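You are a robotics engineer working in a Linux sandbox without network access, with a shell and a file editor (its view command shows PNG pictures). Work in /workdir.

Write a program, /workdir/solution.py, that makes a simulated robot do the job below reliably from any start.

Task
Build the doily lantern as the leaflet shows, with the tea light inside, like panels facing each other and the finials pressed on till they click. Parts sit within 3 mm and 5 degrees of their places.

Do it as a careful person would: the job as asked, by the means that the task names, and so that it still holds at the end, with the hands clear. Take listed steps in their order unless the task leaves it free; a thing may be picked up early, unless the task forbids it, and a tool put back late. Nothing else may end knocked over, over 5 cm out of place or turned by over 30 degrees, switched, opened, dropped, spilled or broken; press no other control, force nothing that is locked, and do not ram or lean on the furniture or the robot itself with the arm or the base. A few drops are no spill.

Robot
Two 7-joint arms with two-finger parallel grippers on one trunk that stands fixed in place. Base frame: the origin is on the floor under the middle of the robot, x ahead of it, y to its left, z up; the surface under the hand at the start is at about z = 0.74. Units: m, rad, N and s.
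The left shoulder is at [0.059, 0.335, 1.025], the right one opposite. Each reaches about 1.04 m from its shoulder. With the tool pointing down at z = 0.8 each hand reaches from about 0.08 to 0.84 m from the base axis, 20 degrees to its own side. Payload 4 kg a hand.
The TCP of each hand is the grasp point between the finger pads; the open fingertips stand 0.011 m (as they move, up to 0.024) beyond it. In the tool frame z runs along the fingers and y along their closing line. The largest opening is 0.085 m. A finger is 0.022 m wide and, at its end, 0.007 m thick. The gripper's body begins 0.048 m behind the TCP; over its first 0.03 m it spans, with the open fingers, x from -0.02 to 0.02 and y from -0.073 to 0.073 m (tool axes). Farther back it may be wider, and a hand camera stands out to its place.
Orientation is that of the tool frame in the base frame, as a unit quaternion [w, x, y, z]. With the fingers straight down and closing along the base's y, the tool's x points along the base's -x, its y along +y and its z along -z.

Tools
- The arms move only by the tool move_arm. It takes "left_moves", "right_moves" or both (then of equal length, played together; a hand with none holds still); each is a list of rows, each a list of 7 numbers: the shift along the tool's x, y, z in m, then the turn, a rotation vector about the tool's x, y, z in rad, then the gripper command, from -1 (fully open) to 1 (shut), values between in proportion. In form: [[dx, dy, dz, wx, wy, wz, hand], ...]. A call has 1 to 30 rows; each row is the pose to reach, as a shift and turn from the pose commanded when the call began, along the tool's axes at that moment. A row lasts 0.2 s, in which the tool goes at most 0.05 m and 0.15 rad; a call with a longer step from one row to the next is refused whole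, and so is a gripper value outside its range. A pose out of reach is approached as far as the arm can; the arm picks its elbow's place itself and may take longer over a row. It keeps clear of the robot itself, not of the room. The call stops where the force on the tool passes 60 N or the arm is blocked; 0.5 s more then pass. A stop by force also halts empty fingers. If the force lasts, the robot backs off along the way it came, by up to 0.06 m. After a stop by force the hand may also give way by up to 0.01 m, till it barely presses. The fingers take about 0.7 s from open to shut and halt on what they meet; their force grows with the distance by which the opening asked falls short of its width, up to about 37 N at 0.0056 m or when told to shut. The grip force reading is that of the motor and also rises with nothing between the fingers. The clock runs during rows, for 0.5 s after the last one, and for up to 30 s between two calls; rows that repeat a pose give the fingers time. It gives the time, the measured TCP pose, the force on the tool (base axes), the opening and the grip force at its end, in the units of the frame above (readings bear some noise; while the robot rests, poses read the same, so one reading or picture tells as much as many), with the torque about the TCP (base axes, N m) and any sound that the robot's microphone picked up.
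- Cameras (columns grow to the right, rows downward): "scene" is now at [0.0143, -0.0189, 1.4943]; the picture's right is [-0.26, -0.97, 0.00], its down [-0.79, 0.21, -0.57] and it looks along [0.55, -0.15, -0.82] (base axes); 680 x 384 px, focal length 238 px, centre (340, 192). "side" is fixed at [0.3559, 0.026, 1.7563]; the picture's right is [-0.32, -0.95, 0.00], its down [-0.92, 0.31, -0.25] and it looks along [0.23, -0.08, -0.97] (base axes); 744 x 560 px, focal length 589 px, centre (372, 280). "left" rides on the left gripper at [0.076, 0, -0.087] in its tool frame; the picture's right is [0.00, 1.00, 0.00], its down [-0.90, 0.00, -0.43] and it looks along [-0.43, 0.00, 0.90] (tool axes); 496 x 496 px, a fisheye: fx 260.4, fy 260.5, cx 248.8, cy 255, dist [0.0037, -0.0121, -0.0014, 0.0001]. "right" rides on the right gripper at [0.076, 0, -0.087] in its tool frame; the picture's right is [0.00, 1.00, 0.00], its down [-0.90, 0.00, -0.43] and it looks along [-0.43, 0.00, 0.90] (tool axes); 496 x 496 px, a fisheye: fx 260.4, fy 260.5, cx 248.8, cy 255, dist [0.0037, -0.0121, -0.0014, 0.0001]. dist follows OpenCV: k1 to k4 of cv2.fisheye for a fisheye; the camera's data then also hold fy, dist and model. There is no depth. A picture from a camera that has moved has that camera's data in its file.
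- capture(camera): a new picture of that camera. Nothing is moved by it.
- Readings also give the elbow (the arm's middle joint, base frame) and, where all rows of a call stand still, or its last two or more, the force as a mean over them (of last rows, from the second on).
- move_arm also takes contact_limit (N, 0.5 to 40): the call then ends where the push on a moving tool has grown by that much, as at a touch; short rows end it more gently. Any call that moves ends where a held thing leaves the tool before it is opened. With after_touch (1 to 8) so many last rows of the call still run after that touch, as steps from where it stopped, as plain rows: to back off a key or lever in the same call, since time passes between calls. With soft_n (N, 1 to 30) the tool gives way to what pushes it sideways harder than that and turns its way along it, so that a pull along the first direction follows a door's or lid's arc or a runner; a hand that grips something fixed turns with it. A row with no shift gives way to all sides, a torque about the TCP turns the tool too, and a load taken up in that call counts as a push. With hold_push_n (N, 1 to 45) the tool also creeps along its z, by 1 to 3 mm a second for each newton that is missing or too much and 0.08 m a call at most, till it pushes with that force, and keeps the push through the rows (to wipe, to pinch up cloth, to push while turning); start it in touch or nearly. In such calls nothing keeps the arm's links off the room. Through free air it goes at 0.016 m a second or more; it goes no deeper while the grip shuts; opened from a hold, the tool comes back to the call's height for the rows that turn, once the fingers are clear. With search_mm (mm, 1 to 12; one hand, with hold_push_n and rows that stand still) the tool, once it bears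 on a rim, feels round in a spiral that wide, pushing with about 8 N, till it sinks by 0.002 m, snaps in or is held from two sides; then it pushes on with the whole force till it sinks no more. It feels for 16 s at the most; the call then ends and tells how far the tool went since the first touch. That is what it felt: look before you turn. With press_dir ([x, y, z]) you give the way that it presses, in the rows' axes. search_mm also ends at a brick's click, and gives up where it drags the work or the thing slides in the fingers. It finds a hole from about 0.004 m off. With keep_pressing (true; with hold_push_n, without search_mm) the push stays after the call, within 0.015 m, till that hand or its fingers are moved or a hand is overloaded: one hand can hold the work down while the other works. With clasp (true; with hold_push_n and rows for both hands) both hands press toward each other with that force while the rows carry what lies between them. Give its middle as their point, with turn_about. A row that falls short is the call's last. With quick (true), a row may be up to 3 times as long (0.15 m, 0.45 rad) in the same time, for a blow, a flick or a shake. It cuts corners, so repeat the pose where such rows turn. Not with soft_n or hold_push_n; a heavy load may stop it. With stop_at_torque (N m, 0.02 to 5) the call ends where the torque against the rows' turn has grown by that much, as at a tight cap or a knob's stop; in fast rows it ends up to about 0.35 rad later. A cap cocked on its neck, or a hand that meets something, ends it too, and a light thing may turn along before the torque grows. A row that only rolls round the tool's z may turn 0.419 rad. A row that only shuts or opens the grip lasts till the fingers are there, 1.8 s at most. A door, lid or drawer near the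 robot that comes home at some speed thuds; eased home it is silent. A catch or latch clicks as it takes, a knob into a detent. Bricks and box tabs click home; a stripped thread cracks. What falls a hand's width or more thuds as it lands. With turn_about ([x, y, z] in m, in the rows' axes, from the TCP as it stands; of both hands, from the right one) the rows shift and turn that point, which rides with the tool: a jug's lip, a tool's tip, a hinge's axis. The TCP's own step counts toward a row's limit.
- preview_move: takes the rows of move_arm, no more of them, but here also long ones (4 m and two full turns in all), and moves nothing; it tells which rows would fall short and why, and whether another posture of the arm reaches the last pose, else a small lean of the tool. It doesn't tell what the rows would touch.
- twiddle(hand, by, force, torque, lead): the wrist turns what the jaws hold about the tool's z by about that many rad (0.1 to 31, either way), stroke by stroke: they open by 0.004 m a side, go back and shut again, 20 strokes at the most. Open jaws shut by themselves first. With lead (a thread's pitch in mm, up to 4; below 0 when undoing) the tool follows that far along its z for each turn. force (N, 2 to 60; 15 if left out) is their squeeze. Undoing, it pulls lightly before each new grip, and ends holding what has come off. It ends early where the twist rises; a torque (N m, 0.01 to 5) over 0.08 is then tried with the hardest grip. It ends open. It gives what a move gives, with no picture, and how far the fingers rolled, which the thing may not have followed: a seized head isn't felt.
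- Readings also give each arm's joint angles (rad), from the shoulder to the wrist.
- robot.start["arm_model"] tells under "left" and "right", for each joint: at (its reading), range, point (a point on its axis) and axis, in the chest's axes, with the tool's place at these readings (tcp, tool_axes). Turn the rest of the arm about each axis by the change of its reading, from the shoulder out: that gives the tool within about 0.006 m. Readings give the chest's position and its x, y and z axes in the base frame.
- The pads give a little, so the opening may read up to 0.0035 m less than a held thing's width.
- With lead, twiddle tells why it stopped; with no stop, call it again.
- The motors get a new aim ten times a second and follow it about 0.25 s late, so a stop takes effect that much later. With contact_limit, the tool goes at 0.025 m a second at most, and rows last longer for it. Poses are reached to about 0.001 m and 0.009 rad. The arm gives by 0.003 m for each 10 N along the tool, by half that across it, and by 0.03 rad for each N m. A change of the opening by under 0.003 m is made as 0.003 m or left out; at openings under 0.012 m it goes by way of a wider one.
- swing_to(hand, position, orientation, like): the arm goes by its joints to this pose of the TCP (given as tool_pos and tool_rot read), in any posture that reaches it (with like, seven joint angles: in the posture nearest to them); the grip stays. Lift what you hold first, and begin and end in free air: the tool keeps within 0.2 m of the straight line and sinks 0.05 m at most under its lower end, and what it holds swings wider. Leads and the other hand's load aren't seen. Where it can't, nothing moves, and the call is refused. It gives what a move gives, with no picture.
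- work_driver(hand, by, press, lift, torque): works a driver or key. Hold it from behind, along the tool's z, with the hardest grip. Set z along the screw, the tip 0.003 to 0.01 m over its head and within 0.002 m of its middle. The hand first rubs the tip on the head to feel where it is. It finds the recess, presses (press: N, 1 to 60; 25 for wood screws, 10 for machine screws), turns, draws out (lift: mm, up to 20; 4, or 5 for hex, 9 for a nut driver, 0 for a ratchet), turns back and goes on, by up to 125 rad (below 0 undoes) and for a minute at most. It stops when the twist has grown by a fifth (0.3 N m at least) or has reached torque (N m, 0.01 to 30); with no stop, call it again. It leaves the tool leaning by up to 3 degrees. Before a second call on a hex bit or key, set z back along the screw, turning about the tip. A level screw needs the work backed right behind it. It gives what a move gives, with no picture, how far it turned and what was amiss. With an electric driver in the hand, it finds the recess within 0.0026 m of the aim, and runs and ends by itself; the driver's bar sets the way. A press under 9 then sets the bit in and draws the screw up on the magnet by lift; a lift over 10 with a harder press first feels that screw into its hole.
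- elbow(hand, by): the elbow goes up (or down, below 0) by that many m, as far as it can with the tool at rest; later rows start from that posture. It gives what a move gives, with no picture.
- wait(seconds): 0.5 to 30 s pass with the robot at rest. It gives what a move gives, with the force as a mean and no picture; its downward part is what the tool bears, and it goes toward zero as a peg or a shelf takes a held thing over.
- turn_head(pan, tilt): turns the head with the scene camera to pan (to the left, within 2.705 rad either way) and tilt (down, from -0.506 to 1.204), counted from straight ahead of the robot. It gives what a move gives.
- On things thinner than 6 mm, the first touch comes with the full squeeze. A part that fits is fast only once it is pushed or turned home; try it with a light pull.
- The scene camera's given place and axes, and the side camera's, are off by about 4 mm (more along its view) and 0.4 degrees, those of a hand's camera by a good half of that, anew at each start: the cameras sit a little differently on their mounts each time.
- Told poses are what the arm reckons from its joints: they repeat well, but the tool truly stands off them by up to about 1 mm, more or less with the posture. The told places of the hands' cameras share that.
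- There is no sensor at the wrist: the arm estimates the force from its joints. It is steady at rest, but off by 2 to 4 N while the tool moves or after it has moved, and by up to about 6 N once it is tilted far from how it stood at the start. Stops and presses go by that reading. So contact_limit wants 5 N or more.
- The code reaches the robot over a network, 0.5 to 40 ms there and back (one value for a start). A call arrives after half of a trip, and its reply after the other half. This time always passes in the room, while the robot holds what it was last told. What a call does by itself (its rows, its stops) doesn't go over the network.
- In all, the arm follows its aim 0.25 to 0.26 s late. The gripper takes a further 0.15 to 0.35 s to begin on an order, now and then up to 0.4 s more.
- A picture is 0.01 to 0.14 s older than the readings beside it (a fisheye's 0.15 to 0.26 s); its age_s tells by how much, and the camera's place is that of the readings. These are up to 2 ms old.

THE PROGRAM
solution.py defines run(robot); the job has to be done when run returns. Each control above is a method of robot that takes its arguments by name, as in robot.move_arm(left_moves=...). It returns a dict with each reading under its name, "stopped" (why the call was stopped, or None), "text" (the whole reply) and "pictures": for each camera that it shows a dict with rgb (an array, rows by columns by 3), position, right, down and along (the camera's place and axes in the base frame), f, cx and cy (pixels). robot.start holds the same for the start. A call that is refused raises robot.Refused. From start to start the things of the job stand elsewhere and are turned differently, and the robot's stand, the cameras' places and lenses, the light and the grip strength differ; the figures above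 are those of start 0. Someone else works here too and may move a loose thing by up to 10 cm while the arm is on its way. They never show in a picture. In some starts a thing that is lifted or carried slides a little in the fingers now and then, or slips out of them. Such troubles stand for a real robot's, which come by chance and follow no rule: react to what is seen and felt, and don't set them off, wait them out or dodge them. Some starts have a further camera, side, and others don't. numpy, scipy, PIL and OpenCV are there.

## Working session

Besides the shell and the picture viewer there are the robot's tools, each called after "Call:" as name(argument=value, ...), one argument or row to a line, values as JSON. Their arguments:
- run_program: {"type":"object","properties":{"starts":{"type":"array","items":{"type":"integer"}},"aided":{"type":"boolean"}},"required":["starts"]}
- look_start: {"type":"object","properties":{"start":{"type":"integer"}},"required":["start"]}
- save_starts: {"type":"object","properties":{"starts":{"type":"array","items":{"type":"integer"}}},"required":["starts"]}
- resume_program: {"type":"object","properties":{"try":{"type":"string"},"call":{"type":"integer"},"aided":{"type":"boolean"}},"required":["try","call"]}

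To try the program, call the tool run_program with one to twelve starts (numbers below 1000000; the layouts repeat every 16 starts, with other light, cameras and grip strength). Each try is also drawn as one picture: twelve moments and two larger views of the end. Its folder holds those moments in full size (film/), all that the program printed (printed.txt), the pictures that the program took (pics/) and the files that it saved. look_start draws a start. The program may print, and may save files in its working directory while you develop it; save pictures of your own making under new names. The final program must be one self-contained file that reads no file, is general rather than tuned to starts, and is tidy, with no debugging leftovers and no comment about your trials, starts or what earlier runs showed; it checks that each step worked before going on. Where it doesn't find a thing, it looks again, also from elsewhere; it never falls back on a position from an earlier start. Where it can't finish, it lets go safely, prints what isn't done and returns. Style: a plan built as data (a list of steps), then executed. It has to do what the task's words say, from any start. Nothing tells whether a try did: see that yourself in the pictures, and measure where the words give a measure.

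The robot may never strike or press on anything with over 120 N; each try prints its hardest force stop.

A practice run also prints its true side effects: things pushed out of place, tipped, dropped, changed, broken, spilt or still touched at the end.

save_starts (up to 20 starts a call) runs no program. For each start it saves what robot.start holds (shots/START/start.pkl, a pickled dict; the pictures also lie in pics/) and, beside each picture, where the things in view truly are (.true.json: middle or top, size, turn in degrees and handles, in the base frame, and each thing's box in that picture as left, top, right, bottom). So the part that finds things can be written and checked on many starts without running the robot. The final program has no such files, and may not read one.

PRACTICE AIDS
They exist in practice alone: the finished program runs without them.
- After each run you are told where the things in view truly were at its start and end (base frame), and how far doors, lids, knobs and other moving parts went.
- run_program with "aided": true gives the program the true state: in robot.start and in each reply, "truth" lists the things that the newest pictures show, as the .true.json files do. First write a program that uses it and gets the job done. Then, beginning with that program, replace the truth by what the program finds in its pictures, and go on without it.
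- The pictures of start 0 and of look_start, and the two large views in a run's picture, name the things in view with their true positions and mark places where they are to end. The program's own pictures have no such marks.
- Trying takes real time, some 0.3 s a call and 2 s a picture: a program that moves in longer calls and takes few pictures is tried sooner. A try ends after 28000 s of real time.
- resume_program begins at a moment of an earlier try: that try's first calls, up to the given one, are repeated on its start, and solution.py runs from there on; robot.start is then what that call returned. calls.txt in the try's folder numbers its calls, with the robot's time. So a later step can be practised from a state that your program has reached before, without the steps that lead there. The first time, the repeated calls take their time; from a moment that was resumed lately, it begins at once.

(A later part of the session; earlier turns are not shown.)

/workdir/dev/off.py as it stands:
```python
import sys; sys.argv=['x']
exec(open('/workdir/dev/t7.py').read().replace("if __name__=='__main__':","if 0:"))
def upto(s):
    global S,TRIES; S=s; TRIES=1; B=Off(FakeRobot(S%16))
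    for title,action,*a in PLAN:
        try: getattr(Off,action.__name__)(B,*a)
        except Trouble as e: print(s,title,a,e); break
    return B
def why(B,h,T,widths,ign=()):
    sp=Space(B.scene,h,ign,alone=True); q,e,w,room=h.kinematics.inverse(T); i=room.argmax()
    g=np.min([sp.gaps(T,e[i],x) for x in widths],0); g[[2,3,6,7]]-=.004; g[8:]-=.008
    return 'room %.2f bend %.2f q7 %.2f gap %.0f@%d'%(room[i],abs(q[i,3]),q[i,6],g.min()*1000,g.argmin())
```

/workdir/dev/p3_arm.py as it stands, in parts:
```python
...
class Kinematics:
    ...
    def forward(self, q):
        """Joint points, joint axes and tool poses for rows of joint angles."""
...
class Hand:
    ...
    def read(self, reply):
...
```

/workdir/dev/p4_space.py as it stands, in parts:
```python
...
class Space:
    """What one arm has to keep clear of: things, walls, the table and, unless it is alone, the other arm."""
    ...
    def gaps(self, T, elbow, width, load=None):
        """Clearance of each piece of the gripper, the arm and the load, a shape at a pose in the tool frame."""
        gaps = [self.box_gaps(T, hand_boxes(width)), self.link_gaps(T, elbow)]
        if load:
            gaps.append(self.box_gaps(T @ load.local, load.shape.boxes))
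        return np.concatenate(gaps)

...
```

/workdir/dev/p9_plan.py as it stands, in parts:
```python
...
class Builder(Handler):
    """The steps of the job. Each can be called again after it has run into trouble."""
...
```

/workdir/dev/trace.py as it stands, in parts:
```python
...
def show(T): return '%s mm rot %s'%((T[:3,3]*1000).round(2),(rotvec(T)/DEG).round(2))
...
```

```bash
            raise Trouble(f'the {body.name} cannot be brought to its place')
        body.seats = [body.seats[0], seat]
        travel(self.scene, hand, raised(way.T, seat.hover), way.q)
        if seat.parent:
            self.insert(hand, seat, way.spin)
        else:
            self.lay(hand, seat.T @ way.spin)

    def lay(self, hand, T):
        body = hand.load
        tool = T @ inv(body.local)
        hand.move(raised(tool, .008), step=.005, contact_limit=10)
        hand.move(raised(tool, -.001), step=.002, contact_limit=8)
        self.let_go(hand, T)
        self.scene.confirm(self.rig.look(hand.name), body)

    def watch(self, hand, seat):
        """Brings the other hand's camera to where it sees the seat from aside; returns the cameras to use."""
        other, points = hand.other, apply(raised(seat.T, seat.entry), MOUTHS[seat.name])
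        space = Space(self.scene, other, sinking=seat.hover)
        own = unit(np.cross(hand.T[:3, 1], EZ))
        other.open_to(OPEN)
        for _, _, T, q in self.scene.viewpoints(other, points, np.arange(0, 360, 20) * DEG, (.2, .25, .3), (20, 35, 50),
                                                space, lambda eye: 2 * (unit(eye - points.mean(0)) @ own) ** 2):
            if try_routes(self.scene, other, T, q):
                return hand.name, other.name
        log('no watcher')
        return hand.name,

    def measure(self, hand, carrier, cameras, reaches):
        """Measures the held part against the thing that it goes into, and what stands in that."""
        scene, body, riders = self.scene, hand.load, self.scene.riders(carrier)
        views = self.rig.look(*cameras)
        posts = [b for b in riders if b.name == 'post' and carrier is scene.base]
        for post in posts:
            post.local = post.seats[-1].local
        free = {body: grip_spread(body), carrier: spread((2, 2, .7), (.1, .1, 1))}
        free.update({v: spread(1.2, .2) for v in views[1:]})
        free.update({p: spread((.3, .3, .1), (.15, .15, .7)) for p in posts})
        a, b = body.local, carrier.T
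        tally = fit(views, free, scene.bodies, [b for b in riders if b not in posts], reaches)
        log('  measure', body.name, '%.2f' % share(tally, body), show(inv(a) @ body.local), '| %.2f' % share(tally, carrier, *riders), show(inv(b) @ carrier.T))
        if share(tally, carrier, *riders) < LEAST_SHARE:
            carrier.put(b)
            body.local = a
            raise Astray(carrier, 'is not where it was')

    def mouth(self, seat):
        """The pose of a seat, moved along with the posts that flank or carry it."""
        posts = [p for p in self.scene.named('post') if p.parent is seat.parent is self.scene.base]
        tops = [(apply(p.T, EZ * POST_LENGTH), apply(p.seats[-1].T, EZ * POST_LENGTH)) for p in posts]
        shifts = [true - ideal for true, ideal in tops if norm((ideal - seat.T[:3, 3])[:2]) < .07]
        return shifted(seat.T, np.mean(shifts, 0) * (1, 1, 0)) if shifts and seat.name != 'post' else seat.T

    def insert(self, hand, seat, spin):
        """Lines the load up by sight, pecks round the mouth of the seat till it enters, and lowers it home."""
        scene, body, name, entry = self.scene, hand.load, seat.name, seat.entry
        target = lambda height: raised(self.mouth(seat) @ spin @ inv(body.local), height)
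        height = lambda: body.T[2, 3] - seat.T[2, 3]
        cameras = self.watch(hand, seat)
        self.measure(hand, seat.parent, cameras, (6, 4, 2.5, 2))
        hand.move(target(seat.hover - .01))
        hand.move(target(entry + .004), step=.004, contact_limit=8)
        for attempt, peck in enumerate(PECKS):
            if attempt % 3 == 0 or attempt == 1:
                self.measure(hand, seat.parent, cameras, (4, 2.5, 2))
            start = shifted(target(entry + .0025), seat.T[:3, :2] @ peck)
            hand.settle(start, apply(start @ body.local, np.zeros(3)))
            start = hand.aim
            hand.move(raised(start, -.008), step=.0015, contact_limit=6)
            log('  peck', name, attempt, show(inv(self.mouth(seat)) @ body.T @ inv(spin)), hand.force)
            if height() < entry - .003:
                for limit in (8, 12, 18):
                    if height() > (.006 if name == 'finial' else .0018):
                        hand.move(raised(hand.aim, -height() - .002), step=.004 if height() > .01 else .002,
                                  contact_limit=limit)
                log('  lowered', name, attempt, show(inv(seat.T) @ body.T @ inv(spin)), hand.force)
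                if height() < (.009 if name == 'finial' else .003):
                    break
            hand.move(raised(start, .0015), step=.005)
        else:
            hand.move(target(seat.hover), step=.01)
            raise Trouble(f'the {name} would not go in')
        self.let_go(hand, seat.T @ spin, seat.parent)
        views, ideal = self.rig.look(*cameras), body.local
        free = {body: spread((1, 1, 2), (1, 1, 2)), **{v: spread(1, .15) for v in views}}
        others = [b for b in scene.riders(seat.parent) if b is not body]
        found = share(fit(views, free, scene.bodies, [seat.parent] + others, (4, 2.5, 2)), body)
        log('  placed', name, '%.2f' % found, show(inv(ideal) @ body.local))
        off, body.local = gap(ideal, body.local)[0], ideal
        if name != 'finial' and (found < LEAST_SHARE or off > .003):
            raise Astray(body, 'does not sit in its place')

    def press(self, finial):
        """Presses a finial down with one fingertip of a shut hand until it clicks."""
        scene = self.scene
        hold = pose((0, 0, .022)) @ DOWN @ pose((0, .0035, -tip_length(0)))
        ways = [(reach(Space(scene, hand, [finial], alone=True), finial.T, hold, [0], spins(12), .035), hand)
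                for hand in self.hands]
        way, hand = min(ways, key=lambda option: option[0].cost + 2 * norm(option[1].T[:3, 3] - finial.middle))
        if way.q is None:
            raise Trouble('a finial cannot be reached from above')
        hand.open_to(0)
        travel(scene, hand, raised(way.T, .035), way.q)
        for force in (22, 32, 45):
            if not self.rig.clicks:
                hand.move(raised(way.T, .008), step=.005, contact_limit=8)
                hand.move(raised(way.T, -.003), step=.0015, contact_limit=6)
                log('  touch', show(inv(way.T) @ hand.T), hand.force)
                hand.stay(8, hold_push_n=force)
                log('  press', force, show(inv(way.T) @ hand.T), hand.force, self.rig.clicks)
                hand.move(raised(hand.aim, .008), step=.004)
        hand.move(raised(way.T, .035), step=.01)
        if not self.rig.clicks:
            raise Astray(finial, 'did not click')


EOF
cat > p9_plan.py <<'EOF'
# ---------------------------------------------------------------- the job

LANTERN = Shape(box(.064, .064, (0, .167), BROWN, edged=False), box(.011, .011, (.167, .186), BRASS, edged=False))
ROOM_AROUND = {'finial': (.045, .10), 'tea light': (.025, .04), 'roof': (.02, .05)}
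TRIES = 8


def room_around(shape, T, body):
    """The distance on the table between a shape at T and a body."""
    frame = flat_pose(*T[:2, 3], 0, heading(T[:, np.abs(T[2, :3]).argmin()]))
    corners = apply(inv(frame) @ T, shape.corners)
    outline = np.array([[corners.min(0) - EZ, corners.max(0) + EZ]])
    return box_distance(apply(inv(frame) @ body.T, body.shape.skin), outline)[0]


class Builder(Handler):
    """The steps of the job. Each can be called again after it has run into trouble."""

    def __init__(self, robot):
        super().__init__(Scene(Rig(robot)))
        self.site, self.lost = None, []

    def loose(self, but):
        return [b for b in self.scene.bodies if b.parent is None and b is not but]

    def site_cost(self, T):
        cost = norm((T[:2, 3] - (.49, -.06)) / (.07, .12)) ** 2 + (wrap(heading(T[:, 0]), np.pi / 2) / (25 * DEG)) ** 2
        for body in self.loose(but=self.scene.base):
            room = room_around(LANTERN, T, body)
            least, wish = ROOM_AROUND.get(body.name, (.045, .08))
            cost += 1.5 * np.clip((wish - room) / (wish - least), 0, 1)
            cost += (room < least) * {'finial': 1, 'tea light': 3, 'roof': 6}.get(body.name, np.inf)
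        return cost

    def clear_places(self, body, T):
        """Seats on the table with room all round for a part that rests as it does at T, the nearest first."""
        others, lantern, places = self.loose(but=body), Body('lantern', LANTERN, self.site), []
        for x, y, _ in grid(np.arange(.36, .70, .02), np.arange(-.48, .12, .02), 0):
            middle = apply(T, body.shape.middle)
            place = shifted(T, (x - middle[0], y - middle[1], 0))
            room = min(room_around(body.shape, place, lantern) - .06, *[room_around(body.shape, place, b) for b in others])
            if room > .02:
                places.append((norm(middle[:2] - (x, y)) + norm(np.array([x - .52, y + .2])) - 8 * min(room, .055), place))
        chosen = []
        for _, place in sorted(places, key=first):
            if all(gap(place, other)[0] > .05 for other in chosen):
                chosen.append(place)
        return [Seat(body.name, place) for place in chosen[:4]]

    def shift(self, body, seats):
        """Moves a part to the first of these seats that can be reached; says whether there was one."""
        for seat in seats:
            choice = self.choose([body], seat, GRIPS[body.name] + SHIFTING_GRIPS.get(body.name, []))
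            if choice:
                self.take(*choice)
                self.put(choice[0], seat)
                return True
        return False

    def put_aside(self, hand):
        """Puts the load back where it came from, or else on the table."""
        body = hand.load
        for seat in [body.seats[0]] + self.clear_places(body, body.seats[0].T):
            if self.way_to_put(hand, seat, hand.grip, inv(body.local)).q is not None:
                return self.put(hand, seat)
        raise Trouble(f'the {body.name} cannot be put down')

    def cramped(self, body):
        """Whether a part lies in the lantern's way, or could hardly be taken once the lantern stands beside it."""
        room = room_around(LANTERN, self.site, body)
        if body.name != 'finial' or not ROOM_AROUND['finial'][0] < room < .12:
            return room < ROOM_AROUND[body.name][0]
        gone = [body, self.scene.base] + self.scene.named('roof', 'tea light')
        spaces = [Space(self.scene, hand, gone, alone=True, extra=[Body('lantern', LANTERN, self.site)])
                  for hand in self.hands]
        return all(self.way_to_take(space.hand, body, grip, space).cost > 1.5
                   for space in spaces for grip in GRIPS['finial'][:6])

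    # ---- the steps

    def survey(self):
        self.scene.survey()

    def choose_site(self):
        base = self.scene.base
        sites = [pose(p) for p in grid(np.arange(.41, .62, .015), np.arange(-.30, .08, .015), TABLE)]
        self.site = min([(self.site_cost(base.T) - 2, base.T)] + [(self.site_cost(T), T) for T in sites], key=first)[1]
        log('site', show(base.T), self.site_cost(base.T), '->', show(self.site), self.site_cost(self.site))

    def make_room(self):
        for body in self.loose(but=self.scene.base):
            if body.name in ROOM_AROUND and self.cramped(body):
                self.shift(body, self.clear_places(body, body.T))

    def site_base(self):
        base = self.scene.base
        if norm((base.T - self.site)[:2, 3]) > .015 or abs(wrap(heading(base.T[:, 0] @ inv(self.site).T), np.pi / 2)) > .1:
            if all(room_around(LANTERN, self.site, b) > .008 for b in self.loose(but=base)):
                self.shift(base, [Seat('base', self.site)])
        base.local = self.site = flat_pose(*base.T[:2, 3], TABLE, wrap(heading(base.T[:, 0]), np.pi / 2))

    def install(self, name, quarter):
        """Fills one seat of the lantern; returns the part that sits in it."""
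        base = self.scene.base
        local, entry, hover = SEATS[name]
        seat, parts = Seat(name, turn(EZ, quarter * np.pi / 2) @ local, base, entry, hover), self.scene.named(name)
        for body in parts:
            if body.parent is base and gap(body.T, seat.T)[0] < .01:
                return body
        hand = next((hand for hand in self.hands if hand.load), None) or self.fetch(
            [b for b in parts if b.parent is not base], seat)
        body, self.rig.clicks = hand.load, 0
        self.put(hand, seat)
        return body

    def fetch(self, parts, seat):
        """Takes one of the parts so that it can be brought to the seat, laying it down elsewhere first if need be."""
        for _ in range(3):
            choice = self.choose(parts, seat, GRIPS[seat.name])
            if choice:
                self.take(*choice)
                return choice[0]
            if not any(self.shift(body, self.clear_places(body, body.T)) for body in parts if body.parent is None):
                break
        raise Trouble(f'no {seat.name} can be brought to its place')

    def cap(self, quarter):
        finial = self.install('finial', quarter)
        if not self.rig.clicks:
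            self.press(finial)

    def finish(self):
        for hand in self.hands:
            hand.open_to(OPEN)
            park(self.scene, hand)

    def recover(self, trouble):
        """Finds again what went astray, and frees the hands unless their load can still be used."""
        if isinstance(trouble, Astray) and trouble.body not in self.lost:
            self.lost.append(trouble.body)
        for hand in self.hands:
            if hand.T[2, 3] < 1.0:
                hand.rise(.06)
        while self.lost:
            self.scene.refind(self.lost[0])
            self.lost.pop(0)
        for hand in self.hands:
            if hand.load and not (isinstance(trouble, Astray) and hand.load.seats[-1].parent is self.scene.base):
                self.put_aside(hand)

    def perform(self, action, arguments):
        trouble = None
        for _ in range(TRIES):
            try:
                if trouble:
                    self.recover(trouble)
                return action(self, *arguments)
            except Trouble as error:
                trouble = error
                log('TROUBLE', trouble)
        raise trouble


PLAN = [('find the parts', Builder.survey),
        ('choose where to build', Builder.choose_site),
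        ('make room for the base', Builder.make_room),
        ('set the base within reach', Builder.site_base),
        ('make room round the base', Builder.make_room),
        ('put the tea light in the ring', Builder.install, 'tea light', 0),
        *[('stand a post in its socket', Builder.install, 'post', k) for k in (1, 2, 0, 3)],
        *[('slide in a pink panel', Builder.install, 'pink panel', k) for k in (1, 3)],
        *[('slide in a blue panel', Builder.install, 'blue panel', k) for k in (0, 2)],
        ('lay the roof on the pins', Builder.install, 'roof', 0),
        *[('press on a finial', Builder.cap, k) for k in (1, 2, 0, 3)],
        ('take the hands away', Builder.finish)]


def run(robot):
    builder = Builder(robot)
    for k, (title, action, *arguments) in enumerate(PLAN):
        log('==', title)
        try:
            builder.perform(action, arguments)
        except Trouble as trouble:
            print('Stopped:', title, trouble)
            return


EOF
python - <<'EOF'
def sub(f,a,b,n=1):
    s=open(f).read(); assert a in s,(f,a); open(f,'w').write(s.replace(a,b,n))
sub('p1_shape.py','''        self.name, self.shape, self.local, self.parent = name, shape, local, parent
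''','''        self.name, self.shape, self.local, self.parent = name, shape, local, parent
        self.seats = []
''')
sub('p4_space.py','def __init__(self, scene, hand, ignore=(), alone=False, sinking=0.0):','def __init__(self, scene, hand, ignore=(), alone=False, sinking=0.0, extra=()):')
sub('p4_space.py','for b in scene.bodies if not b.held and b not in ignore]','for b in [*scene.bodies, *scene.lids, *extra]\n                  if not b.held and b not in ignore]')
sub('p7_grips.py','''def spins(count):
    return [turn(EZ, 2 * np.pi * k / count) for k in range(count)]


''','')
sub('p0_math.py','''def flat_pose(''','''def spins(count):
    return [turn(EZ, 2 * np.pi * k / count) for k in range(count)]


def flat_pose(''')
sub('p7_grips.py','''.032, cost) for sign in (1, -1) for tilt, lowest, cost in
               ((80, -.002, 0), (70, -.002, 0), (58, -.004, .2), (45, -.005, .4), (32, -.004, .2))],''','''.032, cost) for tilt, lowest, cost in
               ((80, -.002, 0), (70, -.002, 0), (58, -.004, .2), (45, -.005, .4), (32, -.004, .2)) for sign in (1, -1)]
    + [end_grip(tilt, .002, .0158, .032, .3) for tilt in (-16, 0, 16)],''')
sub('mk.sh','p8_build.py','p8_build.py p9_plan.py'); sub('g2.py',"'p8_build',","'p8_build','p9_plan',")
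sub('p6_scene.py','''        for seat in body.seats:
''','''        for seat in [seat for seat in body.seats if seat.parent]:
''')
sub('p6_scene.py','''        riders, start, parent, results = self.riders(body), body.local, body.parent, []''','''        start, parent, results = body.local, body.parent, []''')
EOF
cat > t7.py <<'EOF'
# offline plan test: python t7.py starts...   (start>=100: random layout)
exec(open('/workdir/dev/g2.py').read())
OUT=[]
def log(*a):
    if a[0]=='choose': OUT.append('%s:%s%s=%s'%(a[1][:2],a[2][0][0] if a[2] else '-',a[2][1] if a[2] else '',a[3]))
    elif a[0] in('TROUBLE','no watcher'): OUT.append('<'+' '.join(map(str,a))+'>')
def load_scene(B,s):
    L,B.scene.walls=pickle.load(open(f'/workdir/shots/scene{s%16}.pkl','rb')); sc=B.scene; sc.bodies=[]; sc.lids=[]
    for n,T,p in L: b=part(n,T); b.put(T,sc.bodies[p] if p is not None else None); sc.bodies.append(b)
    sc.base=sc.named('base')[0]
    if s>=100:
        r=np.random.default_rng(s); mv=[b for b in sc.bodies if b.name in('base','roof','tea light','finial')]; leaf=sc.named('leaflet')[0]
        done=[b for b in sc.bodies if b.parent is None and b not in mv]
        for b in sorted(mv,key=lambda b:-b.shape.radius):
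            while 1:
                x=r.uniform(.37,.78); y={'base':r.uniform(-.18,.08),'roof':r.uniform(-.43,.02)}.get(b.name,r.uniform(-.45,.09))
                T=flat_pose(x,y,0,r.uniform(0,7))@shifted(b.T,-b.middle*(1,1,0))
                if all(room_around(b.shape,T,o)>.022 and (o is leaf or room_around(o.shape,o.T,part(b.name,T))>.022) for o in done) and (x<leaf.T[0,3] or y>leaf.T[1,3]+.25): break
            b.put(T); done.append(b)
        sc.walls=walls(max(leaf.T[0,3],*[apply(b.T,b.shape.corners)[:,0].max() for b in sc.bodies if b is not leaf])+.04,-sc.walls[1,3])
def fmove(h,*P,**k):
    T=P[-1]; h.T=h.aim=T; q,e,_,room=h.kinematics.inverse(T); i=np.abs(q-h.q).max(1).argmin(); h.q,h.elbow=q[i],e[i]
def fswing(h,T,q): h.T=h.aim=T; h.q=np.array(q); h.elbow=h.kinematics.forward(h.q[None])[0][0,3]; NS[0]+=1
def fopen(h,w): h.width=w
Hand.move,Hand.swing,Hand.open_to=fmove,fswing,fopen
NS=[0]
class Off(Builder):
    def survey(s): load_scene(s,S); [park(s.scene,h) for h in s.hands]
    def take(s,hand,body,grip):
        way=s.way_to_take(hand,body,grip); hand.open_to(grip.opening); travel(s.scene,hand,raised(way.T,RISE[body.name]),way.q)
        body.seats=[Seat(body.name,body.T)]; hand.width=grip.width; hand.load=body; hand.grip=grip; body.parent,body.local=hand,inv(way.spin@grip.local)
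    def lay(s,hand,T):
        hand.move(T@inv(hand.load.local)); s.let_go(hand,T); OUT.append('->(%.2f,%.2f)'%tuple(T[:2,3]))
    def insert(s,hand,seat,spin):
        s.watch(hand,seat); hand.move(seat.T@spin@inv(hand.load.local)); s.let_go(hand,seat.T@spin,seat.parent)
    def press(s,f): pass
if __name__=='__main__':
  for S in map(int,sys.argv[1:]):
    B=Off(FakeRobot(S%16)); OUT.clear(); t=time.time(); NS[0]=0; TRIES=1
    for title,action,*a in PLAN:
        try: B.perform(getattr(Off,action.__name__),a)
        except Trouble as e: OUT.append('FAIL'); break
    print(S,'%.0fs %dsw'%(time.time()-t,NS[0]),*OUT,flush=True)
EOF
sed -i 's/FakeRobot(S)/FakeRobot(S%16)/' off.py
export OMP_NUM_THREADS=1 OPENBLAS_NUM_THREADS=1; (python t7.py 0 2 3 4 5 6 8 10 > /tmp/o1 2>&1 &) ; python t7.py 7 9 12 1 11 13 14 15 > /tmp/o2 2>&1; sleep 20; cat /tmp/o1 /tmp/o2
```

```text
p9_plan:32: RuntimeWarning: invalid value encountered in multiply
0 30s 123sw fi:r18=0.83 ->(0.53,-0.30) fi:l18=0.64 ->(0.44,-0.17) te:r4=0.46 po:r48=0.24 <no watcher> po:r30=0.3 po:r14=0.68 po:l10=0.43 pi:r4=1.06 pi:r3=0.35 bl:r3=0.4 bl:r2=0.25 ro:r3=0.11 fi:r4=0.96 fi:l2=0.75 fi:r2=0.85 fi:r3=0.87
2 26s 110sw te:r4=0.42 po:r50=0.77 po:l13=1.25 po:l65=1.41 po:l66=0.47 pi:l2=0.32 pi:l2=0.35 bl:l2=0.23 bl:l2=0.24 ro:l2=1.04 fi:r3=0.81 fi:l0=0.9 fi:r0=1.05 fi:r0=2.18
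3 33s 120sw fi:r19=1.41 ->(0.47,-0.23) fi:r13=0.66 ->(0.55,-0.27) fi:l14=0.75 ->(0.45,-0.03) fi:l13=0.65 ->(0.47,-0.13) te:r3=0.68 po:l66=0.69 po:l46=0.22 po:l66=0.21 po:l12=0.19 pi:r4=1.85 pi:r3=0.35 bl:r3=0.29 bl:r3=0.43 ro:r2=0.41 fi:r3=0.72 fi:l2=0.8 fi:r2=0.72 fi:l2=0.81
4 31s 106sw fi:r13=0.69 ->(0.65,-0.28) te:r4=0.43 po:l64=0.43 po:l48=0.37 po:l64=0.15 po:l10=0.2 pi:r3=0.48 pi:r3=0.43 bl:r2=0.25 bl:r3=0.45 ro:r3=0.15 fi:r2=0.76 fi:r6=1.34 fi:r2=0.88 fi:r0=0.97
5 35s 114sw te:l4=0.47 po:l46=0.17 po:l64=0.18 po:l46=0.11 po:l10=0.49 pi:l2=0.48 pi:l2=0.51 bl:l3=0.35 bl:l3=0.32 ro:r3=0.11 fi:r2=0.9 fi:l2=0.78 fi:r2=0.98 fi:l4=1.03
6 33s 125sw fi:r1=0.68 ->(0.55,-0.21) te:r4=0.58 po:r46=0.24 po:r30=0.46 po:l65=1.3 po:l64=0.43 pi:l2=0.29 pi:l2=0.34 bl:l2=0.24 bl:l2=0.21 ro:r3=0.18 fi:r2=0.77 fi:l8=1.12 fi:r3=0.96 fi:r0=1.79
8 28s 115sw fi:r2=0.88 ->(0.54,-0.21) te:r3=0.99 po:l48=0.24 po:l48=0.28 po:l66=0.37 po:l30=0.35 pi:l4=1.05 pi:l3=0.34 bl:r3=0.36 bl:l3=0.17 ro:r3=0.09 fi:r3=0.7 fi:l3=0.86 fi:r2=0.73 fi:r2=0.86
10 9s 40sw te:r2=1.23 po:l69=1.48 po:l50=0.61 po:l12=0.76 po:l14=0.87 pi:-=inf <TROUBLE no pink panel can be brought to its place> FAIL
p9_plan:32: RuntimeWarning: invalid value encountered in multiply
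7 29s 102sw fi:r1=0.63 ->(0.51,-0.20) fi:l20=0.99 ->(0.43,-0.17) te:l4=0.46 po:l64=0.15 po:l46=0.08 po:l10=0.09 po:l10=0.09 pi:l4=0.94 pi:l3=0.37 bl:r3=0.41 bl:l3=0.19 ro:r2=0.44 fi:r3=0.7 fi:l3=0.72 fi:r3=0.73 fi:l2=0.76
9 29s 121sw te:r1=2.07 po:r48=0.27 po:l30=0.53 po:l12=0.58 po:l64=0.29 pi:r3=0.47 pi:l3=0.43 bl:r2=0.35 bl:l3=0.22 ro:r3=0.18 fi:r1=1.2 fi:r1=4.28 fi:-=inf fi:r18=0.71 ->(0.65,-0.20) fi:r0=1.33 fi:-=inf fi:r19=0.79 ->(0.67,-0.12) fi:r0=2.19
12 35s 116sw fi:r24=1.32 ->(0.64,-0.25) fi:r1=0.68 ->(0.59,-0.29) te:r3=0.64 po:r48=0.25 po:r30=0.52 po:l10=0.62 <no watcher> po:l64=0.38 pi:r3=0.58 pi:r3=0.51 bl:r2=0.54 bl:l3=0.2 ro:r3=0.08 fi:r2=0.81 fi:l2=0.81 fi:r2=0.82 fi:r2=0.88
1 26s 113sw fi:r0=1.0 ->(0.47,-0.19) fi:r2=1.09 ->(0.54,-0.27) te:r4=0.47 po:l67=1.2 po:r48=0.43 <no watcher> po:r32=0.7 po:l12=0.82 pi:r4=0.87 pi:r3=0.34 bl:r3=0.27 bl:r4=0.68 ro:r2=0.41 fi:r2=0.7 fi:l3=0.84 fi:r2=0.84 fi:r2=0.9
11 26s 98sw te:r4=0.49 po:r48=0.26 po:l10=0.37 po:l10=0.27 po:l28=0.31 pi:l2=0.35 pi:l2=0.33 bl:l2=0.25 bl:l3=0.25 ro:r3=0.33 fi:r3=0.81 fi:l2=0.76 fi:r3=0.83 fi:l2=0.92
13 30s 101sw fi:r18=0.65 ->(0.57,-0.25) te:r4=0.45 po:l46=0.1 po:l46=0.24 po:l66=0.33 po:l14=0.58 pi:l3=0.46 pi:l2=0.35 bl:l3=0.27 bl:l2=0.21 ro:r3=0.16 fi:r2=0.7 fi:l2=0.74 fi:l2=0.86 fi:l2=0.91 <TROUBLE the left arm found no free way> FAIL
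14 31s 112sw fi:r0=0.71 ->(0.65,-0.27) te:r3=0.61 po:l64=0.31 po:l46=0.18 po:l64=0.07 po:l12=0.23 pi:r2=0.37 pi:r2=0.39 bl:r2=0.32 bl:r2=0.18 ro:r3=0.14 fi:r2=0.75 fi:r6=1.22 fi:r2=0.87 fi:r1=1.38
15 28s 109sw fi:r0=0.87 ->(0.49,-0.22) fi:l1=0.68 ->(0.42,-0.05) te:l4=0.42 po:l46=0.14 po:l46=0.22 po:l66=0.35 po:l32=0.56 pi:l3=0.72 pi:l3=0.36 bl:l4=0.81 bl:l3=0.16 ro:r3=0.26 fi:r2=0.8 fi:l2=0.72 fi:l3=0.75 fi:r3=0.84
```

```bash
cd /workdir/dev; python - <<'EOF'
def sub(f,a,b,n=1):
    s=open(f).read(); assert a in s,(f,a); open(f,'w').write(s.replace(a,b,n))
sub('p9_plan.py',"""            cost += (room < least) * {'finial': 1, 'tea light': 3, 'roof': 6}.get(body.name, np.inf)
""","""            if room < least:
                cost += {'finial': 1, 'tea light': 3, 'roof': 6}.get(body.name, 100)
""")
EOF
cat > /tmp/a.py <<'EOF'
exec(open('/workdir/dev/off.py').read())
_sc=Builder.site_cost
Builder.site_cost=lambda s,T: float('nan')
_tr=travel
def travel(scene,hand,T,q):
    try: _tr(scene,hand,T,q)
    except Trouble:
        print('T',show(T),'q',q,'from',hand.q,show(hand.T),'other',show(hand.other.T))
        sp=Space(scene,hand)
        for k,qq in enumerate(np.linspace(hand.q,q,12)):
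            J,_,TT=hand.kinematics.forward(qq[None]); g=sp.gaps(TT[0],J[0,3],hand.width,hand.load); print(k,TT[0][:3,3],g.min().round(3),g.argmin())
        raise
B=upto(13)
EOF
export OMP_NUM_THREADS=1 OPENBLAS_NUM_THREADS=1; (python t7.py 0 2 3 4 5 6 8 10 > /tmp/o1 2>&1 &) ; python /tmp/a.py;  python t7.py 7 9 12 1 11 13 14 15 > /tmp/o2 2>&1; sleep 2; cat /tmp/o1 /tmp/o2
```

```text
T [475.88  24.22 936.53] mm rot [ 85.19  82.73 -59.65] q [-0.2157  0.8011 -0.3684  1.9388 -1.2998  1.0163 -0.5153] from [ 1.1302  1.1487 -0.1428  0.765   0.4648  1.3845 -2.0529] [ 400.23 -226.51  802.61] mm rot [-159.27  -61.07  -28.08] other [ 380.37 -378.59 1080.05] mm rot [-145.07  106.54   -0.03]
0 [ 0.3989 -0.2261  0.8042] 0.024 16
1 [ 0.396  -0.1824  0.7852] 0.015 18
2 [ 0.3868 -0.1462  0.7768] -0.011 12
3 [ 0.3755 -0.1182  0.7784] -0.015 12
4 [ 0.3658 -0.098   0.7887] -0.014 14
5 [ 0.361  -0.0839  0.806 ] -0.012 12
6 [ 0.3632 -0.0734  0.8283] -0.012 14
7 [ 0.3735 -0.0636  0.8533] -0.009 13
8 [ 0.3916 -0.0514  0.8789] -0.001 9
9 [ 0.4159 -0.034   0.9031] 0.008 9
10 [ 0.4442 -0.0094  0.9239] 0.014 3
11 [0.4731 0.0235 0.9401] 0.025 0
13 press on a finial [3] the left arm found no free way
0 25s 122sw fi:r3=0.76 ->(0.44,-0.31) fi:r13=0.73 ->(0.53,-0.30) ba:r3=0.06 ->(0.50,-0.12) te:l4=0.44 po:l46=0.21 po:l46=0.15 po:l64=0.15 po:l28=0.16 pi:r3=0.49 pi:l3=0.18 bl:r2=0.31 bl:l3=0.19 ro:r3=0.14 fi:r2=0.76 fi:l4=0.91 fi:r2=0.84 fi:-=inf fi:r18=0.81 ->(0.67,-0.24) fi:r1=1.22
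2 19s 110sw te:r4=0.42 po:r50=0.77 po:l13=1.25 po:l65=1.41 po:l66=0.47 pi:l2=0.32 pi:l2=0.35 bl:l2=0.23 bl:l2=0.24 ro:l2=1.04 fi:r3=0.81 fi:l0=0.9 fi:r0=1.05 fi:r0=2.18
3 29s 124sw fi:r13=0.64 ->(0.61,-0.31) fi:l14=0.76 ->(0.45,0.01) ba:r3=0.15 ->(0.42,-0.16) fi:l14=0.76 ->(0.45,0.01) te:r3=0.73 po:l46=0.08 po:l46=0.08 po:l64=0.14 po:l30=0.29 pi:l3=0.45 pi:l2=0.38 bl:r2=0.38 bl:l3=0.19 ro:r2=0.52 fi:r2=0.73 fi:l2=0.72 fi:r2=0.85 fi:-=inf fi:r20=1.09 ->(0.61,-0.17) fi:r2=1.02
4 21s 107sw ba:r3=0.03 ->(0.56,-0.03) te:r4=0.43 po:l46=0.13 po:l46=0.12 po:l64=0.13 po:l28=0.13 pi:r3=0.5 pi:l3=0.38 bl:r2=0.24 bl:r3=0.15 ro:r3=0.11 fi:r2=0.71 fi:l2=0.83 fi:r2=0.72 fi:r2=0.82
5 25s 108sw ba:r3=0.09 ->(0.42,-0.06) te:l4=0.41 po:l46=0.1 po:l46=0.14 po:l64=0.15 po:l28=0.18 pi:l2=0.39 pi:l2=0.41 bl:l2=0.29 bl:l3=0.26 ro:r3=0.17 fi:r2=0.95 fi:l2=0.77 fi:l4=0.95 fi:r0=1.35 <no watcher>
6 25s 130sw ba:l3=0.08 ->(0.41,0.02) te:r4=0.54 po:r46=0.21 po:r30=0.99 po:r12=0.93 po:l64=0.4 pi:l2=0.34 pi:l2=0.39 bl:l2=0.29 bl:r2=0.19 ro:r3=0.13 fi:r2=0.74 fi:l2=0.75 fi:l8=1.14 fi:r0=1.66
8 20s 115sw fi:r2=0.88 ->(0.54,-0.21) te:r3=0.99 po:l48=0.24 po:l48=0.28 po:l66=0.37 po:l30=0.35 pi:l4=1.05 pi:l3=0.34 bl:r3=0.36 bl:l3=0.17 ro:r3=0.09 fi:r3=0.7 fi:l3=0.86 fi:r2=0.73 fi:r2=0.86
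10 27s 116sw fi:r13=0.6 ->(0.61,-0.07) ba:r1=0.89 ->(0.41,-0.06) te:r4=0.45 po:l46=0.32 po:l46=0.41 po:l64=0.54 po:l28=0.2 pi:l2=0.34 pi:l2=0.37 bl:l2=0.23 bl:l3=0.22 ro:r4=0.53 fi:r2=0.72 fi:r5=1.03 fi:r3=0.93 fi:r3=0.97 <no watcher>
7 12s 31sw ba:r4=0.25 ->(0.49,-0.25) te:r4=0.48 po:r48=0.31 po:l28=0.17 po:l12=0.44 <TROUBLE the left arm found no free way> FAIL
9 22s 121sw te:r1=2.07 po:r48=0.27 po:l30=0.53 po:l12=0.58 po:l64=0.29 pi:r3=0.47 pi:l3=0.43 bl:r2=0.35 bl:l3=0.22 ro:r3=0.18 fi:r1=1.2 fi:r1=4.28 fi:-=inf fi:r18=0.71 ->(0.65,-0.20) fi:r0=1.33 fi:-=inf fi:r19=0.79 ->(0.67,-0.12) fi:r0=2.19
12 25s 106sw ba:r3=0.06 ->(0.49,-0.07) te:r3=0.65 po:r48=0.31 po:l28=0.51 po:l10=0.43 po:l64=0.37 pi:l3=0.38 pi:l2=0.32 bl:l3=0.28 bl:l2=0.17 ro:r3=0.14 fi:r2=0.7 fi:l2=0.78 fi:r2=0.86 fi:-=inf fi:l20=0.98 ->(0.68,-0.05) fi:r2=1.07
1 24s 113sw fi:r13=0.66 ->(0.54,-0.27) ba:r3=0.11 ->(0.46,-0.09) te:r4=0.46 po:r48=0.47 po:l28=0.82 po:l12=0.71 po:l64=0.31 pi:l3=0.33 pi:l2=0.31 bl:l3=0.26 bl:l2=0.18 ro:r3=0.2 fi:r2=0.79 fi:r4=1.0 fi:r2=0.97 fi:r0=1.21
11 24s 113sw ba:l3=0.05 ->(0.44,-0.04) te:r4=0.48 po:r48=0.3 po:l28=0.34 po:l10=0.31 po:l64=0.3 pi:l2=0.33 pi:l2=0.36 bl:l2=0.25 bl:l2=0.23 ro:r3=0.3 fi:r2=0.73 fi:l2=0.75 fi:l2=0.85 fi:r3=0.98 <no watcher>
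13 27s 104sw ba:l3=0.04 ->(0.46,-0.04) te:r4=0.47 po:l46=0.11 po:l46=0.27 po:l66=0.42 po:l14=0.67 pi:l2=0.4 pi:l2=0.39 bl:l2=0.27 bl:l2=0.23 ro:r3=0.21 fi:r2=0.72 fi:l2=0.85 fi:r2=0.88 fi:l2=0.98 <TROUBLE the left arm found no free way> FAIL
14 21s 109sw ba:r3=0.11 ->(0.46,-0.16) te:r3=0.63 po:l46=0.09 po:l46=0.09 po:l64=0.19 po:l30=0.27 pi:r2=0.42 pi:l3=0.35 bl:r2=0.35 bl:l3=0.16 ro:r3=0.19 fi:r2=0.7 fi:r4=0.99 fi:r2=0.8 fi:r0=0.98
15 27s 114sw fi:r13=0.8 ->(0.48,-0.21) ba:l3=0.06 ->(0.49,-0.03) te:l4=0.4 po:l46=0.11 po:l46=0.27 po:l66=0.38 po:l14=0.61 pi:l3=0.36 pi:l2=0.35 bl:l3=0.26 bl:l2=0.2 ro:r3=0.14 fi:r2=0.75 fi:r5=1.04 fi:r2=0.87 fi:r3=0.92
```

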